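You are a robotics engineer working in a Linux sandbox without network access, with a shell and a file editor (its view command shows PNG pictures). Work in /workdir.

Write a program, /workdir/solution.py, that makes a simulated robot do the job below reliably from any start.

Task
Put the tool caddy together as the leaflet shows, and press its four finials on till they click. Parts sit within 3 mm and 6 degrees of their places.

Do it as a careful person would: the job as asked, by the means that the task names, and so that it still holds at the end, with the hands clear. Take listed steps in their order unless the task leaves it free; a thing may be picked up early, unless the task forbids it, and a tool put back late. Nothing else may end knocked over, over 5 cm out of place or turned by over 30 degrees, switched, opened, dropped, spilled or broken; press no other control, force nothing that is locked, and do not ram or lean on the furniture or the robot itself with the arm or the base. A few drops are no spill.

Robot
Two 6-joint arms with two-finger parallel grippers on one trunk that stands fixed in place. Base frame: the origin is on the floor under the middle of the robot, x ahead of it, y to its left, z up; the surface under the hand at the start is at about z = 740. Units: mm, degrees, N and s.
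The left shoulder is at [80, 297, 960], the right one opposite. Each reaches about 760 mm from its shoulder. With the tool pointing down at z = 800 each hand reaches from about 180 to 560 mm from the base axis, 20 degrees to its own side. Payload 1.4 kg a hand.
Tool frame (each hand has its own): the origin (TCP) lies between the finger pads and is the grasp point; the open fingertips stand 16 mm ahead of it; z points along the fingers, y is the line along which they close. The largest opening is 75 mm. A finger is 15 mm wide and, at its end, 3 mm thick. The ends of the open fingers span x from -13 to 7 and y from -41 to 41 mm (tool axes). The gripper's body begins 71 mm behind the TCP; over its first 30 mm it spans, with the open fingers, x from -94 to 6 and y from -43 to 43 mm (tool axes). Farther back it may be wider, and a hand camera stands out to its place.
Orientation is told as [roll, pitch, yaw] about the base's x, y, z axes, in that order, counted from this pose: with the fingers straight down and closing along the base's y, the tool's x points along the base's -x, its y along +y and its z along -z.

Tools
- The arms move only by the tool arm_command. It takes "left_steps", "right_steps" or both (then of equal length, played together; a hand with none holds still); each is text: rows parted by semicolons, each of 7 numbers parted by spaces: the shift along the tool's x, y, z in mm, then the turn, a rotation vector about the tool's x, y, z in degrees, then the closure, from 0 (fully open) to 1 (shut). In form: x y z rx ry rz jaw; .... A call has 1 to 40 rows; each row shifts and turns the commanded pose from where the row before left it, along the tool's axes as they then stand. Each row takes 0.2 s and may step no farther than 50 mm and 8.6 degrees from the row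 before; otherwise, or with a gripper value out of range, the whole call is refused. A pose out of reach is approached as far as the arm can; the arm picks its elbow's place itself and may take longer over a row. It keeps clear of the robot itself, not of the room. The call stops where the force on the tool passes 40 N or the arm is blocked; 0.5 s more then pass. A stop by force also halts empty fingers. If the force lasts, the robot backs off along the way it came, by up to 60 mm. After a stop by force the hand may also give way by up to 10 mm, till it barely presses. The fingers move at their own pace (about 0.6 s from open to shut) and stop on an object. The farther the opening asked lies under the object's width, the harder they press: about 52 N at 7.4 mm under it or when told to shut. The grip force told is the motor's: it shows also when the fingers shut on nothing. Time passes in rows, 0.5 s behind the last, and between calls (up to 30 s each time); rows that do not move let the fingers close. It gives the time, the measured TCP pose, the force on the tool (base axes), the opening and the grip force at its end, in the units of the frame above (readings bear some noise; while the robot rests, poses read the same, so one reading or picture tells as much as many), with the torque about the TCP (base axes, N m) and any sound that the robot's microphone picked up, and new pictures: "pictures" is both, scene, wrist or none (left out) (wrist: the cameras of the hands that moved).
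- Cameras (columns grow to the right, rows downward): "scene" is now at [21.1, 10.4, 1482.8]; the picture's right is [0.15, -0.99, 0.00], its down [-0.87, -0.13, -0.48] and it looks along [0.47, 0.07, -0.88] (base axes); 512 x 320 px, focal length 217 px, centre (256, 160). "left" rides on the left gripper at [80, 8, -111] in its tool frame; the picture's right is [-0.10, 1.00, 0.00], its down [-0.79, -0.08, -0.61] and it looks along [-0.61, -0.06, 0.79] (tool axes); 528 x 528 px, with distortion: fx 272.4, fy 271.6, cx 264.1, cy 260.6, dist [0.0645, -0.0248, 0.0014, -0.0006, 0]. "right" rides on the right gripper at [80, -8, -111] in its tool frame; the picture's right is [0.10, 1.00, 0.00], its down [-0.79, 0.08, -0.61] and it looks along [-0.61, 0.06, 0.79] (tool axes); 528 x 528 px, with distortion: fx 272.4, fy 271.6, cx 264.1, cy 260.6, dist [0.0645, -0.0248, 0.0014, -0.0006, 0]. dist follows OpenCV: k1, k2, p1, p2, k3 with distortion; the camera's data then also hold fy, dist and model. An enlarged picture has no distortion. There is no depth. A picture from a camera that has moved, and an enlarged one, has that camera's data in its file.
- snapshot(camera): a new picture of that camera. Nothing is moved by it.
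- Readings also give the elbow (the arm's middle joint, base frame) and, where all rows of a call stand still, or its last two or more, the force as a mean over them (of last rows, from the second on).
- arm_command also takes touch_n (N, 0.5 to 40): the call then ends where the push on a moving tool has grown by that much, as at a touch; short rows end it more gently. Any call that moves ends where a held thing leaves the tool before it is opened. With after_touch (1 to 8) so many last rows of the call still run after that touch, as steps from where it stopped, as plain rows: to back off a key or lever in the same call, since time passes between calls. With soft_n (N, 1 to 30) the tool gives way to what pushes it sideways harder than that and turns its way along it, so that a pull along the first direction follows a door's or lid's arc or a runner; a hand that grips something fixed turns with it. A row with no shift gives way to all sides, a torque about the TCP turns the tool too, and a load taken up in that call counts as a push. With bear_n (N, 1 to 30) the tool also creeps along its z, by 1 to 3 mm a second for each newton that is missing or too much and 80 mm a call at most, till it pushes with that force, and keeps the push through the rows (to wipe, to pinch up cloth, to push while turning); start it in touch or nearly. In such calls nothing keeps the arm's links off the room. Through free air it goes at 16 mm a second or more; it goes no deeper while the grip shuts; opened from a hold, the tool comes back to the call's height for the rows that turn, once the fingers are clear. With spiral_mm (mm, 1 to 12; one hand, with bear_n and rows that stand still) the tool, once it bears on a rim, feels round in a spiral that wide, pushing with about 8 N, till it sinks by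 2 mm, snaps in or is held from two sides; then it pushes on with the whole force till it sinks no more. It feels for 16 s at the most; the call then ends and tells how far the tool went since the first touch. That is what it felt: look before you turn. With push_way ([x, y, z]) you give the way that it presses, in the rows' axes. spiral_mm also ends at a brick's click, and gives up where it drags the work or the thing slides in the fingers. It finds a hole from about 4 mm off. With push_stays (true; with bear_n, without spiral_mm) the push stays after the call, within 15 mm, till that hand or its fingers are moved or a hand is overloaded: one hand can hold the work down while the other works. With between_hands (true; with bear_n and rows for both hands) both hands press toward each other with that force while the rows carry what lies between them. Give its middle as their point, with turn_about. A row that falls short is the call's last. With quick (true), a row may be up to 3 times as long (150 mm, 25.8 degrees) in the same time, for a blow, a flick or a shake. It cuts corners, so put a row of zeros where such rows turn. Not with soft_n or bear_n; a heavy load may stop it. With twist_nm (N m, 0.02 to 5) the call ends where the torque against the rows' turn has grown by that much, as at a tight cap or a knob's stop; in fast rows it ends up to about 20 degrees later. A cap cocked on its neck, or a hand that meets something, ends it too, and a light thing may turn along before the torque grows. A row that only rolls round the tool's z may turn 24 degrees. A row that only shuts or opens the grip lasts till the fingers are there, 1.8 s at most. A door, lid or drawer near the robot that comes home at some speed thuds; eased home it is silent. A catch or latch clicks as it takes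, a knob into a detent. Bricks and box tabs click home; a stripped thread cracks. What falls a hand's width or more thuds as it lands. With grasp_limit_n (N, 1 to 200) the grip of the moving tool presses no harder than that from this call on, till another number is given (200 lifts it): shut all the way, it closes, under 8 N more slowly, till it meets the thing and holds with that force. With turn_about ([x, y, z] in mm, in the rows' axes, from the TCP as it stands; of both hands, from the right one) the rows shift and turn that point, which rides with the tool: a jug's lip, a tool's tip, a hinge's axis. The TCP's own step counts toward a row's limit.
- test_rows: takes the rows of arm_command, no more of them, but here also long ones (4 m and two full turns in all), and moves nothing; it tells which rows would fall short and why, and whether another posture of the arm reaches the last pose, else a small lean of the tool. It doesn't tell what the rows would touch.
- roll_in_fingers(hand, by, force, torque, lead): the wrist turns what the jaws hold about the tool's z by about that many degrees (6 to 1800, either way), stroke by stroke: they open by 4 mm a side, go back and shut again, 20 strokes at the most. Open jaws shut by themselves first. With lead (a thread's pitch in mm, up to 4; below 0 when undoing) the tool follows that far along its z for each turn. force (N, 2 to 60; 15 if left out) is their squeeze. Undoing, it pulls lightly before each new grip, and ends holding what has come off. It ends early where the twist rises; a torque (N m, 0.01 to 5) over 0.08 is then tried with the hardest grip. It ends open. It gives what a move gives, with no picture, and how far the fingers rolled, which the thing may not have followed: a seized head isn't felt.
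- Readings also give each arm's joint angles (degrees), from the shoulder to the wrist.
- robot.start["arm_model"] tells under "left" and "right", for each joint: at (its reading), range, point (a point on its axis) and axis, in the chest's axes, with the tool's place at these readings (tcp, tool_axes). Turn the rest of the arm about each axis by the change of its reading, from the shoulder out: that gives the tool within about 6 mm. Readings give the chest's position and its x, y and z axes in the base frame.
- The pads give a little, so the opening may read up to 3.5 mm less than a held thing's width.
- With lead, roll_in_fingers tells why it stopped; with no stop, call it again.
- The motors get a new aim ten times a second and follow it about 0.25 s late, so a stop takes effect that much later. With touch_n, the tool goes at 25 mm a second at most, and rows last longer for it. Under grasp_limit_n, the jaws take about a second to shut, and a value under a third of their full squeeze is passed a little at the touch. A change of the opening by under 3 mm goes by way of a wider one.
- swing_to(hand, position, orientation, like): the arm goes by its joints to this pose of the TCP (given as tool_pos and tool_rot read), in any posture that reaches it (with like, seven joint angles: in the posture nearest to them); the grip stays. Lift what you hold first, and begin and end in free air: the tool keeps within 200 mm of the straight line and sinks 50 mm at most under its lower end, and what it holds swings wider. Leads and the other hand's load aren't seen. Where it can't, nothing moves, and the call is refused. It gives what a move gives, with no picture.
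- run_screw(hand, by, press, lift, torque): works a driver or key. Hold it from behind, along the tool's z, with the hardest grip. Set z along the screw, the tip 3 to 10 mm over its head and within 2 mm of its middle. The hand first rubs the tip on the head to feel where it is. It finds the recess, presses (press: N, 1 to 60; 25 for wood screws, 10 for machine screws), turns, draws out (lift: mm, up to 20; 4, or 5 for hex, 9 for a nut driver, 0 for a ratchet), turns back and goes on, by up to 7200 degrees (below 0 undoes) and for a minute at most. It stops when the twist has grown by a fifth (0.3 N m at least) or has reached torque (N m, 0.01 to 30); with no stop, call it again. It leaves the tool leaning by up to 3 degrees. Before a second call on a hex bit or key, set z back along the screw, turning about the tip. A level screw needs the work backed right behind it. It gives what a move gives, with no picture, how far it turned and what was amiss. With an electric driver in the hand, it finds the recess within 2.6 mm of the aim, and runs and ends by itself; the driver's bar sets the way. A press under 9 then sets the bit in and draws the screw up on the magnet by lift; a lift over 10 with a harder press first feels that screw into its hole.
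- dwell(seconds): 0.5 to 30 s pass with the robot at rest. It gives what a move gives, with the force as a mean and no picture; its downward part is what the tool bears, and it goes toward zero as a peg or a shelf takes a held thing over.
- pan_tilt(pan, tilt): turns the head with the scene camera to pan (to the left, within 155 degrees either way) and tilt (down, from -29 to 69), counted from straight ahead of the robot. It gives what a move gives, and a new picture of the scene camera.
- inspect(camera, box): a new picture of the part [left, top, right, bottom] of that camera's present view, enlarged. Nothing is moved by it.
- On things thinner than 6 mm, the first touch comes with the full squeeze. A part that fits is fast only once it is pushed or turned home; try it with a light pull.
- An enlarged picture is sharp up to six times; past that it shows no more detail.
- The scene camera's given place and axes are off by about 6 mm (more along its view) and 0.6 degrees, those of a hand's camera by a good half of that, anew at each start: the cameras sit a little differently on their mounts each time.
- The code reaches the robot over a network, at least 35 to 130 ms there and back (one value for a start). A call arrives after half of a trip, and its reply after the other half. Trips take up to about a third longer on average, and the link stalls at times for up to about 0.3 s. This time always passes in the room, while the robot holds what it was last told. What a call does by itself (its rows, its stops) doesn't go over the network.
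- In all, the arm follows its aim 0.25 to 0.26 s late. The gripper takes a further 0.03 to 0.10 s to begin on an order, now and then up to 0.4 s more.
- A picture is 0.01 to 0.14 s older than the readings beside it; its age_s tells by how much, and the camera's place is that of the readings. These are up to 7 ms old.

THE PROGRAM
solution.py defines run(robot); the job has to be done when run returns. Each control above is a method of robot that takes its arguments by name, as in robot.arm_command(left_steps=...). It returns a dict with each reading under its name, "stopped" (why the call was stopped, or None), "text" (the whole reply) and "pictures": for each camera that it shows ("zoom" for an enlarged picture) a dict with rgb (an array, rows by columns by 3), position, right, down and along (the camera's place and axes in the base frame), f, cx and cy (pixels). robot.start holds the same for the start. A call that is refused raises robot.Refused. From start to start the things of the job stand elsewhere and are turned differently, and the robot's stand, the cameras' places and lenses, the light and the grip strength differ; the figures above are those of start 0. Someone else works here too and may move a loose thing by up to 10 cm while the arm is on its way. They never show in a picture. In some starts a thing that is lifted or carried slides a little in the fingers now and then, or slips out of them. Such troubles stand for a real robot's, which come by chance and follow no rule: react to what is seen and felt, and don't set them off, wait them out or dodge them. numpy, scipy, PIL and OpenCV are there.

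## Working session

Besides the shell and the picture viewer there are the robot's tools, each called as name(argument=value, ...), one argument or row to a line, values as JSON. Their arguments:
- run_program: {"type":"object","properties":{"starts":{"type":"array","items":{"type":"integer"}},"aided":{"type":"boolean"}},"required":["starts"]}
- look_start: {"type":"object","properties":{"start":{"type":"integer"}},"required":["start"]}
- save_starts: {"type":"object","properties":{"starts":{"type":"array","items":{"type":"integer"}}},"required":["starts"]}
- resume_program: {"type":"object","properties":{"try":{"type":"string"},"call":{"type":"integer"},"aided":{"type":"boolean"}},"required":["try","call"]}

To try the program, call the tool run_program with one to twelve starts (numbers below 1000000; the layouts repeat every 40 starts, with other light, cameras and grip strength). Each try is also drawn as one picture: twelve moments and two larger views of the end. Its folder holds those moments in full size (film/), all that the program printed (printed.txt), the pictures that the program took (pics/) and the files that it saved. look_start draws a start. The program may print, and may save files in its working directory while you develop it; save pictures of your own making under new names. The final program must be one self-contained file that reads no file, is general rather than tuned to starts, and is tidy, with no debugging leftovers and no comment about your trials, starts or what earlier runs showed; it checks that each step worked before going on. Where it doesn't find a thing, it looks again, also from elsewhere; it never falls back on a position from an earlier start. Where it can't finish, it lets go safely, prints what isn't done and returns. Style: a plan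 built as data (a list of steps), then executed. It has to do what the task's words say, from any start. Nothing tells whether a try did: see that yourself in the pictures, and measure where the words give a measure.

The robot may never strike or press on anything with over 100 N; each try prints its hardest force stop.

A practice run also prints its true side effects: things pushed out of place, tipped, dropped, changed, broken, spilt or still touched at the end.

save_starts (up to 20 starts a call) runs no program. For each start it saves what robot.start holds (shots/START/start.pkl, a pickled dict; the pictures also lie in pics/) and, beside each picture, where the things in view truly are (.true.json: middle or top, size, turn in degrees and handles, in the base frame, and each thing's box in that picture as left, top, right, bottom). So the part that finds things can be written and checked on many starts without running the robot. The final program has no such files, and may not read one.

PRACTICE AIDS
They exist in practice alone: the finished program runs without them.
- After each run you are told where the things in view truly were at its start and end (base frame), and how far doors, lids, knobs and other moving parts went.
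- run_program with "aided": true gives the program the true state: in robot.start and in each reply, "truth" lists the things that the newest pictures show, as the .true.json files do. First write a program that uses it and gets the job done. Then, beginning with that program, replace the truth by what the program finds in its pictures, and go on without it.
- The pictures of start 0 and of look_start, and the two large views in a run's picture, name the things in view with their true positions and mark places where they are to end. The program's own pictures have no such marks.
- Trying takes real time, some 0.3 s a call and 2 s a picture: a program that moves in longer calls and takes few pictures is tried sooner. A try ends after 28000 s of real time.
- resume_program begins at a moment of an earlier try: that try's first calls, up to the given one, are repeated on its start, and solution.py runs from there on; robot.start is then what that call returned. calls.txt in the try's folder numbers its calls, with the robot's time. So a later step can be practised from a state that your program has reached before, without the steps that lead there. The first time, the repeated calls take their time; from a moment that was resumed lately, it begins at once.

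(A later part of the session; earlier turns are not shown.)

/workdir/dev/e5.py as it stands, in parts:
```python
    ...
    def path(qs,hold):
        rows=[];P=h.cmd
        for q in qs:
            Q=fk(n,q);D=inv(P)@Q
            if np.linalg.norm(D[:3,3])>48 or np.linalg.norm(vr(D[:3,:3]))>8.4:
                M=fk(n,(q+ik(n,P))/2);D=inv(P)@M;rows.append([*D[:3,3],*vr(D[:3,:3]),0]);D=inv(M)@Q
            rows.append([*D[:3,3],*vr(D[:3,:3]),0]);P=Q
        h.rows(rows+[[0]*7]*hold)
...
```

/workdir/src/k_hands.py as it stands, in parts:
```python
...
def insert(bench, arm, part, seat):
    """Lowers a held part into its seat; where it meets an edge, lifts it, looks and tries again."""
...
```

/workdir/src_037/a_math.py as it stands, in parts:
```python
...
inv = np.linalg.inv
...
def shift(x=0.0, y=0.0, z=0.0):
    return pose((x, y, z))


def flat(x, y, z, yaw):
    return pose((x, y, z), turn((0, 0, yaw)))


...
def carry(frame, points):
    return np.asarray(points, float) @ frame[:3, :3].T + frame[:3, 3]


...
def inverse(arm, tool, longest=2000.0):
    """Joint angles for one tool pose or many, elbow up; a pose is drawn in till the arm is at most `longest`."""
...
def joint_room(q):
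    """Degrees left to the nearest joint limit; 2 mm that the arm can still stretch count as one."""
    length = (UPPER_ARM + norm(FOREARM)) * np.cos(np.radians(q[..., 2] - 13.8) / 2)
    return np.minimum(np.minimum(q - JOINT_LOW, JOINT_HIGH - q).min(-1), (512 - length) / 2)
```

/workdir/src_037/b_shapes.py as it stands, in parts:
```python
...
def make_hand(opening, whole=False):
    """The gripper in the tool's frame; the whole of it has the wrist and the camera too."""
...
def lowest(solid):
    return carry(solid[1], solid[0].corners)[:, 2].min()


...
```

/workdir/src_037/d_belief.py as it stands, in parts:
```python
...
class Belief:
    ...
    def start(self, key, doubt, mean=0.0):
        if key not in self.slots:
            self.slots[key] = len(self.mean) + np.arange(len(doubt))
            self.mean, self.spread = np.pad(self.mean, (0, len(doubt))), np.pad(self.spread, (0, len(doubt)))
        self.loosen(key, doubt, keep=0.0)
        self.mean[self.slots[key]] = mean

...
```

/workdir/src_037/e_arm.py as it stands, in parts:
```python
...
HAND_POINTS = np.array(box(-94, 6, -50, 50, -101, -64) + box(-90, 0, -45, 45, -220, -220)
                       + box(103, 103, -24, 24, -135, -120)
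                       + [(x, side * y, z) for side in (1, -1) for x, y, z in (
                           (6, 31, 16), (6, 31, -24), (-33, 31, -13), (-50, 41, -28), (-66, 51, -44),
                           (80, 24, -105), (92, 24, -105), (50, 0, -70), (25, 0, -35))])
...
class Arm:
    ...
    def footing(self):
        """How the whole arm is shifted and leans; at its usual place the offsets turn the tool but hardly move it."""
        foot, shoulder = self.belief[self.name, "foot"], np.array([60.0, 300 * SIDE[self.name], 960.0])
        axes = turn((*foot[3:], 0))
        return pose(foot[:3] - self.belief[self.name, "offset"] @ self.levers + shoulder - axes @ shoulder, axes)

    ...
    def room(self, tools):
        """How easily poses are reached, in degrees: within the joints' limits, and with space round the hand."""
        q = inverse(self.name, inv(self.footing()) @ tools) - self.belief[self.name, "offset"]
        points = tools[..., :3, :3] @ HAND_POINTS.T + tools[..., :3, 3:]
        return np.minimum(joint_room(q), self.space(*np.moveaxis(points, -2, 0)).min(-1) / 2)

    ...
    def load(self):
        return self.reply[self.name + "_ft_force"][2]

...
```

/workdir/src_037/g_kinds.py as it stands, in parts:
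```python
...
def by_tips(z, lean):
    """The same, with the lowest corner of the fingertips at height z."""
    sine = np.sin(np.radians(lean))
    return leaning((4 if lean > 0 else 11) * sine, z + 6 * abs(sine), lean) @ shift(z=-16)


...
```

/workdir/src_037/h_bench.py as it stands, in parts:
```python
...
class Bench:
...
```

```bash
cd /workdir; sed -n 60,116p src/a_math.py; cat > /tmp/q10.py <<'E'
import sys; sys.path.insert(0,'/workdir/dev')
from lib import *
class R: pass
r=R(); r.start=pickle.load(open('/workdir/shots/0/start.pkl','rb')); r.Refused=Exception
b=Bench(r); arm=b.arms[1]; arm.sides=(-600,600)
for lean in (30,40,45,48,50,52,55):
    row=[]
    for d in range(630,740,10):
        fr=flat(60+d*np.cos(.3),-300+d*np.sin(.3),740,np.degrees(.3)); t=fr@by_tips(2,lean)
        q=inverse('right',inv(arm.footing())@t)
        row.append(f"{d}:{float(joint_room(q)):.0f}/{float(arm.room(shift(z=35)@t)):.0f}")
    print(lean,'cam z',(carry(t,HAND_POINTS)[:,2]-740)[[16,17,18,19,24,25]].min().round(1),round(lowest((make_hand(46,True),t))-740,1),*row)
for d in (640,660,670,680,690):
  for lean in (40,48):
    fr=flat(60+d*np.cos(.3),-300+d*np.sin(.3),740,np.degrees(.3)); print(d,lean,inverse('right',fr@by_tips(2,lean)))
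E
python /tmp/q10.py
```

```text
def tilt_of(frame):
    return np.degrees(np.arccos(np.clip(frame[2, 2], -1, 1)))


def wrap(angle, period=360.0):
    return (angle + period / 2) % period - period / 2


def carry(frame, points):
    return np.asarray(points, float) @ frame[:3, :3].T + frame[:3, 3]


def blend(start, end, share):
    twist = turn_of(start[:3, :3].T @ end[:3, :3])
    return pose(start[:3, 3] + share * (end[:3, 3] - start[:3, 3]), start[:3, :3] @ turn(share * twist))


def tool_pose(place, roll_pitch_yaw=(0, 0, 0)):
    return pose(place, Rotation.from_euler("xyz", roll_pitch_yaw, degrees=True).as_matrix() @ DOWN)


def joint_frames(arm, q):
    """The frames behind each of the six joints, and the tool's."""
    s = SIDE[arm]
    links = [pose((60, 300 * s, 960), turn((0, 0, -s * q[0]))), pose((20, 0, 0), turn((0, q[1], 0))),
             pose((0, 0, UPPER_ARM), turn((0, q[2] - 90, 0))), pose(FOREARM, turn((0, q[3] - 90, 0))),
             pose((0, 0, -WRIST_LINK), turn((s * (q[4] - 90), 0, 0))), spin(z=s * q[5]),
             pose(DOWN @ TCP_FROM_WRIST, DOWN)]
    return list(itertools.accumulate(links, np.matmul))


def forward(arm, q):
    return joint_frames(arm, q)[-1]


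def inverse(arm, tool, longest=2000.0):
    """Joint angles for one tool pose or many, elbow up; a pose is drawn in till the arm is at most `longest`."""
    s = SIDE[arm]
    x, y, z = np.moveaxis(tool[..., :3, 3] - tool[..., :3, :3] @ TCP_FROM_WRIST - (60, 300 * s, 960), -1, 0)
    azimuth = np.arctan2(y, x)
    cos, sin = np.cos(azimuth), np.sin(azimuth)
    across = [cos * tool[..., 1, k] - sin * tool[..., 0, k] for k in range(3)]
    pitch = np.arctan2(-cos * tool[..., 0, 2] - sin * tool[..., 1, 2], -tool[..., 2, 2])
    roll, yaw = np.arcsin(np.clip(across[2], -1, 1)), np.arctan2(-across[0], across[1])
    out, up = np.hypot(x, y) - 20 + WRIST_LINK * np.sin(pitch), z + WRIST_LINK * np.cos(pitch)
    out = np.minimum(out, np.sqrt(np.maximum(longest ** 2 - up ** 2, 0)))
    a, b, c = UPPER_ARM, norm(FOREARM), np.hypot(out, up)
    q2 = np.arctan2(out, up) - np.arccos(np.clip((a * a + c * c - b * b) / (2 * a * c), -1, 1))
    q3 = np.arccos(np.clip((c * c - a * a - b * b) / (2 * a * b), -1, 1)) + np.arctan2(FOREARM[2], FOREARM[0])
    return np.degrees(np.stack([-s * azimuth, q2, q3, pitch + np.pi - q2 - q3, np.pi / 2 + s * roll, s * yaw], -1))


def joint_room(q):
    """Degrees left to the nearest joint limit; 2 mm that the arm can still stretch count as one."""
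    length = (UPPER_ARM + norm(FOREARM)) * np.cos(np.radians(q[..., 2] - 13.8) / 2)
    return np.minimum(np.minimum(q - JOINT_LOW, JOINT_HIGH - q).min(-1), (512 - length) / 2)
30 cam z 2.0 2.2 630:-6/-6 640:-6/-6 650:-6/-6 660:-6/-6 670:-6/-6 680:-6/-6 690:-6/-6 700:-6/-6 710:-6/-6 720:-6/-6 730:-6/-6
40 cam z 2.0 2.3 630:16/15 640:11/10 650:6/5 660:1/-0 670:-6/-6 680:-6/-6 690:-6/-6 700:-6/-6 710:-6/-6 720:-6/-6 730:-6/-6
45 cam z 2.0 2.4 630:25/25 640:20/20 650:15/15 660:10/10 670:5/5 680:0/-0 690:-6/-6 700:-6/-6 710:-6/-6 720:-6/-6 730:-6/-6
48 cam z 2.0 2.4 630:31/30 640:26/25 650:21/20 660:16/15 670:11/10 680:6/5 690:1/0 700:-6/-6 710:-6/-6 720:-6/-6 730:-6/-6
50 cam z 2.0 2.4 630:34/34 640:29/29 650:24/24 660:19/19 670:14/14 680:9/9 690:4/4 700:-1/-1 710:-6/-6 720:-6/-6 730:-6/-6
52 cam z 2.0 -1.8 630:37/37 640:32/32 650:27/27 660:22/22 670:17/17 680:12/12 690:7/7 700:2/2 710:-6/-6 720:-6/-6 730:-6/-6
55 cam z 0.5 -9.8 630:42/42 640:37/37 650:32/32 660:27/27 670:22/22 680:17/17 690:12/12 700:7/7 710:2/2 720:-6/-6 730:-6/-6
640 40 [17.19 71.43 49.29 19.28 90.    0.  ]
640 48 [17.19 65.31 66.76 -0.07 90.   -0.  ]
660 40 [17.19 81.34 29.08 29.58 90.    0.  ]
660 48 [17.19 70.63 55.72  5.65 90.   -0.  ]
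670 40 [17.19 88.85 13.76 37.39 90.   -0.  ]
670 48 [17.19 73.88 49.    9.12 90.    0.  ]
680 40 [17.19 88.87 13.76 37.37 90.    0.  ]
680 48 [17.19 77.9  40.71 13.38 90.   -0.  ]
690 40 [17.19 88.89 13.76 37.35 90.   -0.  ]
690 48 [17.19 83.89 28.41 19.7  90.   -0.  ]
```

save_starts(
  starts=[20,21,22,23,24,25,26,27,28,29,30,31,32,33,34,35,36,37,38,39],
)

```text
shots/20: start.pkl, pics/000_scene.true.json, pics/000_right.true.json, pics/000_left.true.json
shots/21: start.pkl, pics/000_scene.true.json, pics/000_right.true.json, pics/000_left.true.json
shots/22: start.pkl, pics/000_scene.true.json, pics/000_right.true.json, pics/000_left.true.json
shots/23: start.pkl, pics/000_scene.true.json, pics/000_right.true.json, pics/000_left.true.json
shots/24: start.pkl, pics/000_scene.true.json, pics/000_right.true.json, pics/000_left.true.json
shots/25: start.pkl, pics/000_scene.true.json, pics/000_right.true.json, pics/000_left.true.json
shots/26: start.pkl, pics/000_scene.true.json, pics/000_right.true.json, pics/000_left.true.json
shots/27: start.pkl, pics/000_scene.true.json, pics/000_right.true.json, pics/000_left.true.json
shots/28: start.pkl, pics/000_scene.true.json, pics/000_right.true.json, pics/000_left.true.json
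shots/29: start.pkl, pics/000_scene.true.json, pics/000_right.true.json, pics/000_left.true.json
shots/30: start.pkl, pics/000_scene.true.json, pics/000_right.true.json, pics/000_left.true.json
shots/31: start.pkl, pics/000_scene.true.json, pics/000_right.true.json, pics/000_left.true.json
shots/32: start.pkl, pics/000_scene.true.json, pics/000_right.true.json, pics/000_left.true.json
shots/33: start.pkl, pics/000_scene.true.json, pics/000_right.true.json, pics/000_left.true.json
shots/34: start.pkl, pics/000_scene.true.json, pics/000_right.true.json, pics/000_left.true.json
shots/35: start.pkl, pics/000_scene.true.json, pics/000_right.true.json, pics/000_left.true.json
shots/36: start.pkl, pics/000_scene.true.json, pics/000_right.true.json, pics/000_left.true.json
shots/37: start.pkl, pics/000_scene.true.json, pics/000_right.true.json, pics/000_left.true.json
shots/38: start.pkl, pics/000_scene.true.json, pics/000_right.true.json, pics/000_left.true.json
shots/39: start.pkl, pics/000_scene.true.json, pics/000_right.true.json, pics/000_left.true.json
```

```bash
cd /workdir && wc -l src/*.py && cat src/g_kinds.py
```

```text
   116 src/a_math.py
   175 src/b_shapes.py
   252 src/c_vision.py
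   113 src/d_belief.py
   241 src/e_arm.py
    97 src/f_ground.py
   112 src/g_kinds.py
   243 src/h_bench.py
   185 src/i_choice.py
   155 src/j_room.py
   291 src/k_hands.py
   175 src/l_fallen.py
   150 src/z_run.py
  2305 total
# ----------------------------------------------------------------------------
# The kit: how each kind of part is gripped, and where the leaflet puts it
# ----------------------------------------------------------------------------

BASE_TOP, RACK_TOP, RACK_PITCH = TABLE_Z + 16, TABLE_Z + 20, 42.0


@dataclasses.dataclass(eq=False)
class Grip:
    """Ways to take hold of something: (tool pose in its frame, cost) pairs, each at any of the turns."""
    ways: list
    turns: tuple
    width: float
    gap: float

    def __post_init__(self):
        self.costs = np.array([cost for _, cost in self.ways])

    def tools(self, frames):
        """The tool poses, by frame, by way and by turn."""
        return frames[..., None, None, :, :] @ np.array([[spin(z=a) @ way for a in self.turns] for way, _ in self.ways])


@dataclasses.dataclass(eq=False)
class Kind:
    """Seats are frames on the base. Heights are over a seat: `entry` is where the part begins to go in.
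    The makeshift grip is for a part that has fallen over."""
    name: str
    shape: Shape
    grip: Grip
    makeshift: Grip
    seats: list
    entry: float
    lift: float
    feet: list
    guide: str = ""


def leaning(x, z, lean):
    """A tool pose with the fingers closing along y, and pointing away from the hand's camera by `lean`."""
    return tool_pose((x, 0, z), (0, -lean, 0))


def by_tips(z, lean):
    """The same, with the lowest corner of the fingertips at height z."""
    sine = np.sin(np.radians(lean))
    return leaning((4 if lean > 0 else 11) * sine, z + 6 * abs(sine), lean) @ shift(z=-16)


def board_grip(spots, gap=17):
    leans = {12: 0.0, 0: 0.5, 24: 1.0, -12: 3.0}
    return Grip([(leaning(x, z, lean), cost + more) for (x, z), cost in spots.items() for lean, more in leans.items()],
                (0, 180), 6, gap)


def edge_grip(spots, low, high, roomy=True):
    """The fingertips pinch a lying board by two edges, off its middle, which leaves room for the other hand."""
    leans = {(0, 0): 0, (0, -15): 1.5, (0, 15): 1}
    if roomy:
        leans |= {(0, 30): 3, (180, 15): 2, (180, 0): 3, (180, 30): 4}
    face = shift(z=(low + high) / 2) @ spin(x=90)
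    return Grip([(face @ spin(z=end) @ flat(x, 0, 0, yaw) @ by_tips(-3, lean), cost + more)
                 for x, cost in spots.items() for end in (0, 180) for (yaw, lean), more in leans.items()],
                (0, 180), high - low, min(high - low + 16, WIDEST))


def side_ways(z, leans, yaws=(0,)):
    """The fingertips reach past the axis of a lying post or finial."""
    return [(spin(z=yaw) @ leaning(0, z, lean) @ shift(z=-8), cost) for yaw in yaws for lean, cost in leans.items()]


def rib_grip(pitch, depth):
    """The fingertips reach into two neighbouring slots and pinch the wood between them."""
    return Grip([(by_tips(-depth, lean), cost) for lean, cost in ((0, 0), (12, 0.5), (24, 3), (-12, 2))],
                (0, 180), pitch - 7.5, pitch - 3.4)


def ends(half):
    return [(-half, 0, 0), (half, 0, 0)]


QUARTERS, ALL_ROUND = (0, 90, 180, 270), tuple(range(0, 360, 15))
CORNERS = [flat(POST_X * x, POST_Y * y, 0, yaw) for x, y, yaw in ((-1, -1, 0), (1, -1, 90), (1, 1, 180), (-1, 1, 270))]
POST = Kind("post", make_post(),
            Grip([(spin(z=yaw) @ leaning(-1, 60, lean), cost) for yaw in QUARTERS
                  for lean, cost in ((15, 0), (0, 0.5), (30, 1.5), (42, 5.5), (-15, 3))], (0,), 22, 44),
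            Grip(side_ways(14, {90: 0.5, 105: 0, 120: 1, -90: 1, -105: 2, -75: 2}, QUARTERS), (0,), 22, 38),
            CORNERS, entry=14, lift=45, feet=[(0, 0, -14)])
DIVIDER = Kind("divider", make_divider(), board_grip({(14, 44): 0, (-12, 52): 2.5}, gap=30),
               edge_grip({35: 0, 22: 1}, 0, 61.8),
               [flat(x, 0, -7, 90) for x in (-SLOT_X, SLOT_X)], entry=7, lift=60, feet=ends(49))
LONG_PANEL = Kind("long panel", make_panel(77.4), board_grip({(-10, 52): 0, (-10, 64): 1.5, (0, 52): 0.5, (0, 64): 2}),
                  edge_grip({35: 0, 60: 1.5}, 0, 69.9),
                  [shift(y=y) for y in (-POST_Y, POST_Y)], entry=81, lift=85, feet=ends(77), guide="post")
SHORT_PANEL = Kind("short panel", make_panel(47.4), board_grip({(0, 52): 0, (-10, 52): 0.5, (0, 62): 1.5}),
                   edge_grip({34: 0}, 0, 69.9),
                   [flat(x, 0, 0, 90) for x in (-POST_X, POST_X)], entry=81, lift=85, feet=ends(47), guide="post")
HANDLE = Kind("handle board", make_handle(), board_grip({(-8, 70): 0, (0, 116): 2}, gap=26),
              edge_grip({23: 0}, 105, 122, roomy=False), [shift()], entry=70, lift=80, feet=ends(79), guide="divider")
FINIAL = Kind("finial", make_finial(),
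              Grip([(by_tips(2, lean), cost) for lean, cost in (
                  (10, 0), (0, 0.3), (20, 0.7), (30, 2), (40, 5), (-15, 3), (-30, 6), (-37, 7))], ALL_ROUND, 26, 46),
              Grip(side_ways(6, {-60: 0, -72: 2, 75: 0, 87: 3, -90: 8, 105: 8}), ALL_ROUND, 26, 46),
              [corner @ shift(z=70) for corner in CORNERS], entry=11, lift=35, feet=[(0, 0, 0)], guide="post")

IN_POST_RACK = [(POST, flat(58 * k - 87, 0, 0, yaw)) for k, yaw in enumerate((0, -90, 90, 0))]
IN_PANEL_RACK = [(kind, shift(0, RACK_PITCH * (k - 3), -14))
                 for k, kind in enumerate([DIVIDER] * 2 + [SHORT_PANEL] * 2 + [LONG_PANEL] * 2 + [HANDLE])]

BASE_RIB, RACK_RIB = rib_grip(2 * SLOT_X, 6.5), rib_grip(RACK_PITCH, 9)
ACROSS_RACK = Grip([(by_tips(-14, lean), cost) for lean, cost in ((0, 0), (15, 0), (30, 2), (-15, 2))], (0, 180), 52, 70)
KINDS = [POST, DIVIDER, LONG_PANEL, SHORT_PANEL, HANDLE, FINIAL]
```

```bash
cd /workdir && cat src/i_choice.py src/j_room.py
```

```text
# ----------------------------------------------------------------------------
# Choosing arms, grips and ways
# ----------------------------------------------------------------------------

AMPLE, EASY, SCANT, NEVER = 12.0, 10.0, 1.0, -40.0


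@dataclasses.dataclass
class Hold:
    """An arm grips a body in one of the ways of a grip, turned about the upright of a frame on that body."""
    score: float
    arm: Arm
    body: Body
    grip: Grip
    way: int
    frame: np.ndarray

    def tool(self):
        return self.body.frame() @ self.frame @ self.grip.ways[self.way][0]

    def hand(self):
        return make_hand(round(self.grip.gap), True), self.tool()

    def above(self, height):
        """The tool drawn off: along the upright of a thing that stands, else, and from a finial, along the fingers."""
        tool, frame = self.tool(), self.body.frame()
        way = tool[:3, 2] if self.body.kind is FINIAL or tilt_of(frame) > 25 else frame[:3, 2]
        return shift(*way * height / way[2]) @ tool


def steepness(tools):
    """Degrees left till the fingers lean too far from straight down."""
    return 58 - np.degrees(np.arccos(np.clip(-tools[..., 2, 2], -1, 1)))


def rate_ways(arm, grip, frames, motions, solids=None):
    """For each way of gripping at the frames, and moving so from there: its rating at its best turn, and that turn."""
    tools = grip.tools(frames)
    rooms = np.min([arm.room(motion @ tools) for motion in motions], axis=0)
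    rolls = np.abs(inverse(arm.name, tools)[..., 5])
    rates = np.minimum(np.minimum(rooms, steepness(tools)), AMPLE) + 0.02 * rooms - 0.004 * rolls
    if solids is not None:
        hand = make_hand(round(grip.gap), True)
        for way_tools, way_rates in zip(tools, rates):
            best = 0.0
            for k in np.argsort(-way_rates):
                if way_rates[k] > best:
                    clear = np.interp(clearance([(hand, way_tools[k])], solids, 9), (-9, -5, 0, 9), (-5, SCANT, 4, AMPLE))
                    way_rates[k] = min(way_rates[k], clear + 0.05 * way_rates[k])
                    best = max(best, way_rates[k])
    return np.maximum(rates.max(-1), NEVER), np.take(grip.turns, rates.argmax(-1))


def rate_taking(bench, arm, part, frames, solids=None):
    """The ratings for taking a part; while one of its kind is held, that one keeps its arm and its way."""
    rates, turns = rate_ways(arm, part.kind.grip, frames, (np.eye(4), shift(z=part.kind.lift)), solids)
    if part.holder in bench.arms:
        rates = np.where((part.holder is arm) & (np.arange(rates.shape[-1]) == part.hold.way), AMPLE, NEVER) + 0 * rates
    return rates, turns


def rate_setting(arm, kind, frames, solids=None):
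    return rate_ways(arm, kind.grip, frames, (np.eye(4), shift(z=kind.entry + 16)), solids)


def join_rates(grip, taking, setting):
    """From ratings by (arm, part, way) and by (arm, seat, way): the scores by (arm, part, seat, way)."""
    a, b = taking[..., :, None, :], setting[..., None, :, :]
    low = np.minimum(a, b)
    return np.where(low < SCANT, low - 10, low + 0.1 * (np.maximum(a, b) - AMPLE) - grip.costs)


def pairings(scores):
    """All orders of seats for the parts, and how easy the hardest job of each order is."""
    parts, seats = scores.shape[-3:-1]
    orders = np.array(list(itertools.permutations(range(seats), parts)))
    jobs = scores.max((-4, -1))[..., np.arange(parts), orders]
    return orders, 0.85 * jobs.min(-1) + 0.15 * jobs.mean(-1)


def shunned(bench, arm, body, grip):
    """The extra cost of the ways of gripping that have failed before."""
    return np.array([4.0 * ((arm, body, grip, way) in bench.snags) for way in range(len(grip.ways))])


def choose_job(bench, parts):
    """The hold and the seat of the first job in the best pairing of some parts of one kind with the free seats."""
    kind, seats, arms = parts[0].kind, bench.free_seats(parts[0].kind), bench.arms
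    taking = np.array([[rate_taking(bench, arm, part, part.frame(), bench.solids(part, part.holder)) for part in parts]
                       for arm in arms])
    round_seats = [bench.solids(bench.base, *bench.held(), *(bench.guides(kind, seat) if kind is FINIAL else ()))
                   for seat in seats]
    setting = np.array([[rate_setting(arm, kind, bench.base.frame() @ seat, solids)
                         for seat, solids in zip(seats, round_seats)] for arm in arms])
    scores = join_rates(kind.grip, taking[:, :, 0], setting[:, :, 0])
    scores -= np.array([[[shunned(bench, arm, part, kind.grip)] for part in parts] for arm in arms])
    scores[[any(part not in parts for part in bench.on(arm)) for arm in arms]] = 2 * NEVER
    orders, eases = pairings(scores)
    i, j = max(enumerate(orders[eases.argmax()]),
               key=lambda ij: (parts[ij[0]].holder in arms, scores[:, ij[0], ij[1]].max()))
    a, way = np.unravel_index(scores[:, i, j].argmax(), scores[:, i, j].shape)
    hold = Hold(scores[a, i, j, way], arms[a], parts[i], kind.grip, way, spin(z=taking[a, i, 1, way]))
    return hold, seats[j] @ spin(z=setting[a, j, 1, way])


def choose_hold(bench, grips, motions, solids_for):
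    """The best hold of a free hand among some grips, each a (body, frame on it, grip, cost)."""
    holds = []
    for (body, frame, grip, cost), arm in itertools.product(grips, bench.arms):
        if not bench.on(arm):
            drawn_off = shift(z=body.kind.lift if body.kind else 35)
            rates, turns = rate_ways(arm, grip, body.frame() @ frame, [np.eye(4), drawn_off, *motions], solids_for(body))
            scores = np.where(rates < SCANT, NEVER, rates - grip.costs - cost - shunned(bench, arm, body, grip))
            way = scores.argmax()
            holds.append(Hold(scores[way], arm, body, grip, way, frame @ spin(z=turns[way])))
    return max((hold for hold in holds if hold.score > NEVER), key=lambda hold: hold.score, default=None)


def loose_hold(bench, part, *ignored):
    grips = [(part, np.eye(4), part.kind.grip, 0), (part, np.eye(4), part.kind.makeshift, 3)]
    return choose_hold(bench, grips, (), lambda body: bench.solids(body, *ignored))


def choose_hand_over(bench, part):
    """A tool pose in which a hand can offer the part that it holds, and the other hand's hold on it there."""
    giver, taker, grip, giving = part.holder, bench.other(part.holder), part.kind.grip, inv(part.local())
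    places = list(itertools.product((280, 330, 380, 430), range(-160, 161, 80), (870, 910, 950)))
    tilts = [spin(*turned_by) for tilt in (20, -20, 35, -35) for turned_by in ((tilt, 0), (0, tilt))]
    frames = np.array([flat(*place, yaw) @ tilt @ shift(*-part.shape.middle)
                       for place in places for yaw in range(0, 360, 20) for tilt in [np.eye(4)] + tilts])
    offers = np.minimum(giver.room(frames @ giving), giver.room(frames @ giving @ shift(z=-50)))
    frames, offers = frames[offers > 4], offers[offers > 4]
    seats = bench.base.frame() @ np.array(bench.free_seats(part.kind))
    merits = np.minimum(rate_setting(taker, part.kind, seats)[0].max(0), EASY)
    merits -= grip.costs + shunned(bench, taker, part, grip)
    hands = [make_hand(round(gap), True) for gap in (part.hold.grip.gap, grip.gap)]
    options = []
    for way, yaw in itertools.product(range(len(grip.ways)), grip.turns):
        taking = spin(z=yaw) @ grip.ways[way][0]
        apart, tools = clearance([(hands[0], giving)], [(hands[1], taking)], 12), frames @ taking
        wrists = SIDE[giver.name] * (frames @ (giving - taking) @ np.r_[-TCP_FROM_WRIST, 1])[:, 1]
        rooms = np.min([offers, taker.room(tools), taker.room(tools @ shift(z=-80)),
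                        steepness(tools) - 10, wrists / 12], axis=0)
        scores = np.minimum(rooms, AMPLE) + 0.05 * rooms + apart / 2 + merits[way]
        options += [(scores[k], k, way, yaw) for k in np.argsort(-scores)[:40] if rooms[k] > 3 and apart > 3]
    for score, k, way, yaw in sorted(options, reverse=True):
        offer = frames[k] @ giving
        solids = [(hands[0], offer), (hands[1], frames[k] @ spin(z=yaw) @ grip.ways[way][0]), (part.shape, frames[k])]
        if clearance(solids, bench.solids(part)) > 25:
            return offer, Hold(score, taker, part, grip, way, spin(z=yaw))
    raise Trouble(f"the {part.name} cannot be handed over")


def choose_route(bench, arm, goal, gap):
    """Joint angles, row by row, of the lowest route to a posture that keeps the hand and its load clear."""
    held = bench.on(arm)
    mine = [(make_hand(round(max(gap, arm.opening)), True), np.eye(4))] + [(part.shape, part.local()) for part in held]
    solids = bench.solids(*held) + [bench.other(arm).solid(whole=True)]

    def clear(tool):
        placed = [(shape, tool @ frame) for shape, frame in mine]
        space = arm.space(*carry(tool, HAND_POINTS).T).min()
        return min(clearance(placed, solids), space + 10, min(map(lowest, placed)) - TABLE_Z)

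    ends_at = arm.frame(), arm.frame(goal)
    ends_clear = [clear(tool) for tool in ends_at]
    best = (-np.inf, None)
    for height, inward in itertools.product((0, 880, 920, 955, 990, 1025), (0, 60)):
        stops = []
        for tool in ends_at:
            way_in = np.array([60, 300 * SIDE[arm.name]]) - tool[:2, 3]
            if height > tool[2, 3] + 10 or inward:
                stops.append(arm.near(shift(*inward * way_in / norm(way_in), max(height - tool[2, 3], 0)) @ tool))
        route, margin = arm.route(*stops, goal), np.inf
        for q in route[1:-1]:
            tool = arm.frame(q)
            needed = min(25, *(at_end + 0.15 * norm(tool[:3, 3] - end[:3, 3]) for end, at_end in zip(ends_at, ends_clear)))
            margin = min(margin, clear(tool) - needed)
            if margin <= best[0]:
                break
        if margin > best[0]:
            best = (margin, route)
        if margin > -3:
            break
    return best[1]
# ----------------------------------------------------------------------------
# Choosing where to slide the base and the racks, so that the hands reach
# ----------------------------------------------------------------------------

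def slides(bench, stand):
    """The motions on offer for a stand, and what each costs; the first is to stay."""
    if stand is bench.base:
        steps = itertools.product(range(-240, 91, 30), range(-150, 151, 30), (0, -30, 30, -60, 60))
    elif stand is bench.panel_rack:
        steps = [(*stand.frame()[:2, :2] @ (aside, along), yaw)
                 for aside, along, yaw in itertools.product((0, -20, 20), range(-270, 271, 15), (0, -10, 10, -20, 20))]
    else:
        steps = itertools.product(range(-120, 121, 30), range(-120, 121, 30), (0,))
    steps = np.array(sorted(steps, key=norm))
    middle = shift(*stand.frame()[:3, 3])
    motions = np.array([middle @ flat(x, y, 0, yaw) @ inv(middle) for x, y, yaw in steps])
    corners = carry(stand.frame(), stand.shape.corners) if stand is bench.base else stand.frame()[None, :3, 3]
    inside = bench.on_top(corners @ motions[:, :3, :3].transpose(0, 2, 1) + motions[:, None, :3, 3]).min(1)
    keep = inside >= min(8 if stand is bench.base else 70, inside[0])
    return motions[keep], (norm(steps[:, :2], axis=1) / 150 + np.abs(steps[:, 2]) / 60)[keep]


def ease_after(bench, kind, stand, motions):
    """How easy the hardest job of a kind would be after each motion; a rack is taken to follow the base's needs."""
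    def taking(arm, part):
        if part.holder is stand:
            return rate_taking(bench, arm, part, motions @ part.frame())[0]
        rates = rate_taking(bench, arm, part, part.frame()[None])[0]
        if part.holder in bench.stands:
            at_best = rate_taking(bench, arm, part, slides(bench, part.holder)[0] @ part.frame())[0].max(0)
            rates = np.maximum(rates, at_best - (7 if kind is POST else 1))
        return rates

    base = (motions if stand is bench.base else np.eye(4)[None]) @ bench.base.frame()
    taking = np.moveaxis(np.array([[taking(arm, part) for part in bench.waiting(kind)] for arm in bench.arms]), 2, 0)
    setting = np.array([rate_setting(arm, kind, base[:, None] @ np.array(bench.free_seats(kind)))[0] for arm in bench.arms])
    return np.minimum(pairings(join_rates(kind.grip, taking, np.moveaxis(setting, 1, 0)))[1].max(-1), EASY)


def grips_on(bench, stand):
    """Where a stand can be taken hold of: (body, frame on it, grip, cost)."""
    parts = bench.on(stand)
    if stand is bench.base:
        own = [(spin(z=90), BASE_RIB)] * all(part.kind is POST for part in parts)
    elif stand is bench.panel_rack:
        own = [(shift(y=y), RACK_RIB) for y in RACK_PITCH * np.arange(-2.5, 3)
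               if all(abs(part.seat[1, 3] - y) > RACK_PITCH for part in parts)]
    else:
        own = [(shift(x=x), ACROSS_RACK) for x in (0, -58, 58) if not parts]
    return ([(stand, frame, grip, norm(frame[:3, 3]) / 100) for frame, grip in own]
            + [(part, np.eye(4), part.kind.grip, 4 + norm(part.seat[:2, 3]) / 100)
               for part in parts if part.kind is not FINIAL])


def slid(stand, motion, share):
    """A stand's motion part of the way."""
    return blend(stand.frame(), motion @ stand.frame(), share) @ inv(stand.frame())


def swept(bench, stand, motion):
    """The solids of a stand and its parts at steps along a motion."""
    count = int(norm((motion @ stand.frame() - stand.frame())[:3, 3]) / 40 + abs(yaw_of(motion)) / 20) + 1
    return [(body.shape, slid(stand, motion, k / count) @ body.frame())
            for k in range(count, 0, -1) for body in (stand, *bench.on(stand))]


def stays_in_slot(board, motion):
    """A board drags its rack along only across the slot."""
    way = inv(board.frame()) @ motion @ board.frame()
    along, across, _ = np.abs(turn((0, 0, -yaw_of(way) / 2)) @ way[:3, 3])
    return along < 4 + 0.2 * across


def hold_for(bench, stand, motion):
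    """A hold by which to slide a stand, if only loose parts are in its way."""
    mine = [stand, *bench.on(stand)]
    fixed = bench.solids(*mine, *bench.loose(), *bench.held())
    now, on_the_way = [body.solid() for body in mine], swept(bench, stand, motion)
    for obstacles, wanted in ((bench.walls, 8), ([TRUNK], 8), (fixed[len(bench.walls):], 18)):
        needed = clearance(now, obstacles, wanted)
        if clearance(on_the_way, obstacles, needed) < needed:
            return None
    motions = [shift(z=z) @ slid(stand, motion, share) for share, z in ((0.5, 0), (1, 0), (1, 35))]
    at_goal = [(shape, inv(motion) @ frame) for shape, frame in fixed]
    grips = [grip for grip in grips_on(bench, stand)
             if grip[0].holder is not bench.panel_rack or stays_in_slot(grip[0], motion)]
    return choose_hold(bench, grips, motions, lambda body: bench.solids(body, stand) + at_goal)


def in_the_way(bench, solids):
    return [part for part in bench.loose() if clearance([part.solid()], solids) < 20]


def choose_slide(bench, stand, kind):
    """The motion of a stand that makes the jobs of a kind, and those to come, markedly easier; or None."""
    kinds = [later for later in KINDS[KINDS.index(kind):-1]
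             if any(stand in (bench.base, part.holder) for part in bench.waiting(later))]
    urgent = kinds if stand is bench.base else [kind]
    if min((ease_after(bench, other, stand, np.eye(4)[None])[0] for other in urgent), default=EASY) > EASY - 3:
        return None
    motions, costs = slides(bench, stand)
    eases = np.array([ease_after(bench, other, stand, motions) for other in kinds])
    values = eases[0] + 0.6 * eases.min(0) + 0.2 * eases.mean(0) - costs
    best = (values[0] + 2, None)
    for k in np.argsort(-values)[:150]:
        if values[k] <= best[0]:
            break
        hold = hold_for(bench, stand, motions[k])
        if hold:
            value = values[k] - len(in_the_way(bench, swept(bench, stand, motions[k]))) - max(6 - hold.score, 0) / 3
            best = max(best, (value, motions[k]), key=lambda entry: entry[0])
    say('slide?', stand.name, 'now', eases[:, 0], 'best', eases[:, values.argmax()], values[0], best[0])
    return best[1]


def choose_way_made(bench, part):
    """A stand that keeps the hands off a part on the table, and the nearest pose of it that makes way; or None."""
    def free(hold, solids, needed):
        return hold and clearance([hold.hand()], solids) > needed

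    if lowest(part.solid()) < TABLE_Z + 6 and not free(loose_hold(bench, part), bench.solids(part), 3):
        for stand in bench.stands:
            mine = [stand, *bench.on(stand)]
            hold = loose_hold(bench, part, *mine)
            for motion in slides(bench, stand)[0][1:] if free(hold, bench.solids(part, *mine), 3) else ():
                moved = [(body.shape, motion @ body.frame()) for body in mine]
                if free(hold, moved, 15) and hold_for(bench, stand, motion):
                    return stand, motion @ stand.frame()
    return None


def resting(part):
    """How a held part can come to rest on the table: as nearly upright as the hand can lean, or else as it was found."""
    lean = np.degrees(np.arctan2(-part.local()[0, 2], -part.local()[2, 2]))
    upright = part.hold.grip is part.kind.grip or part.kind is FINIAL
    frame = leaning(0, 0, np.clip(lean, -37, 45) if upright else 0) @ part.local()
    return shift(*-carry(frame, part.shape.middle)[:2], -lowest((part.shape, frame))) @ frame


def choose_spot(bench, arm, part, keep_off):
    """A free place on the table, within easy reach, where a held part can be set down."""
    spots = np.array(list(itertools.product(range(230, 520, 25), range(-450, 451, 25), [TABLE_Z + 10])), float)
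    half, solids = part.kind.feet[-1][0], bench.solids(part) + keep_off
    free = np.min([shape.distance(carry(inv(frame), spots)) for shape, frame in solids], axis=0)
    free = np.minimum(free, bench.on_top(spots) + 20)
    frames, motions = np.array([shift(x, y, TABLE_Z) for x, y, _ in spots]), (np.eye(4), shift(z=35))
    grip = dataclasses.replace(part.hold.grip, ways=[(resting(part) @ inv(part.local()), 0)], turns=ALL_ROUND)
    values = np.minimum(rate_ways(arm, grip, frames, motions)[0][:, 0], EASY)
    values += np.max([rate_setting(each, FINIAL, frames)[0].min(1) for each in bench.arms], axis=0) / 4
    values += np.minimum(free - half, 65) / 6 - np.abs(spots[:, 1]) / 150
    for least, k in itertools.product((10, 4), np.argsort(-np.where(free - half / 2 > 35, values, -np.inf))[:30]):
        (rate,), (turn_there,) = rate_ways(arm, grip, frames[k], motions, bench.solids(part))
        if rate > least:
            return frames[k] @ spin(z=turn_there) @ resting(part)
    raise Trouble(f"there is no free place for the {part.name}")
```

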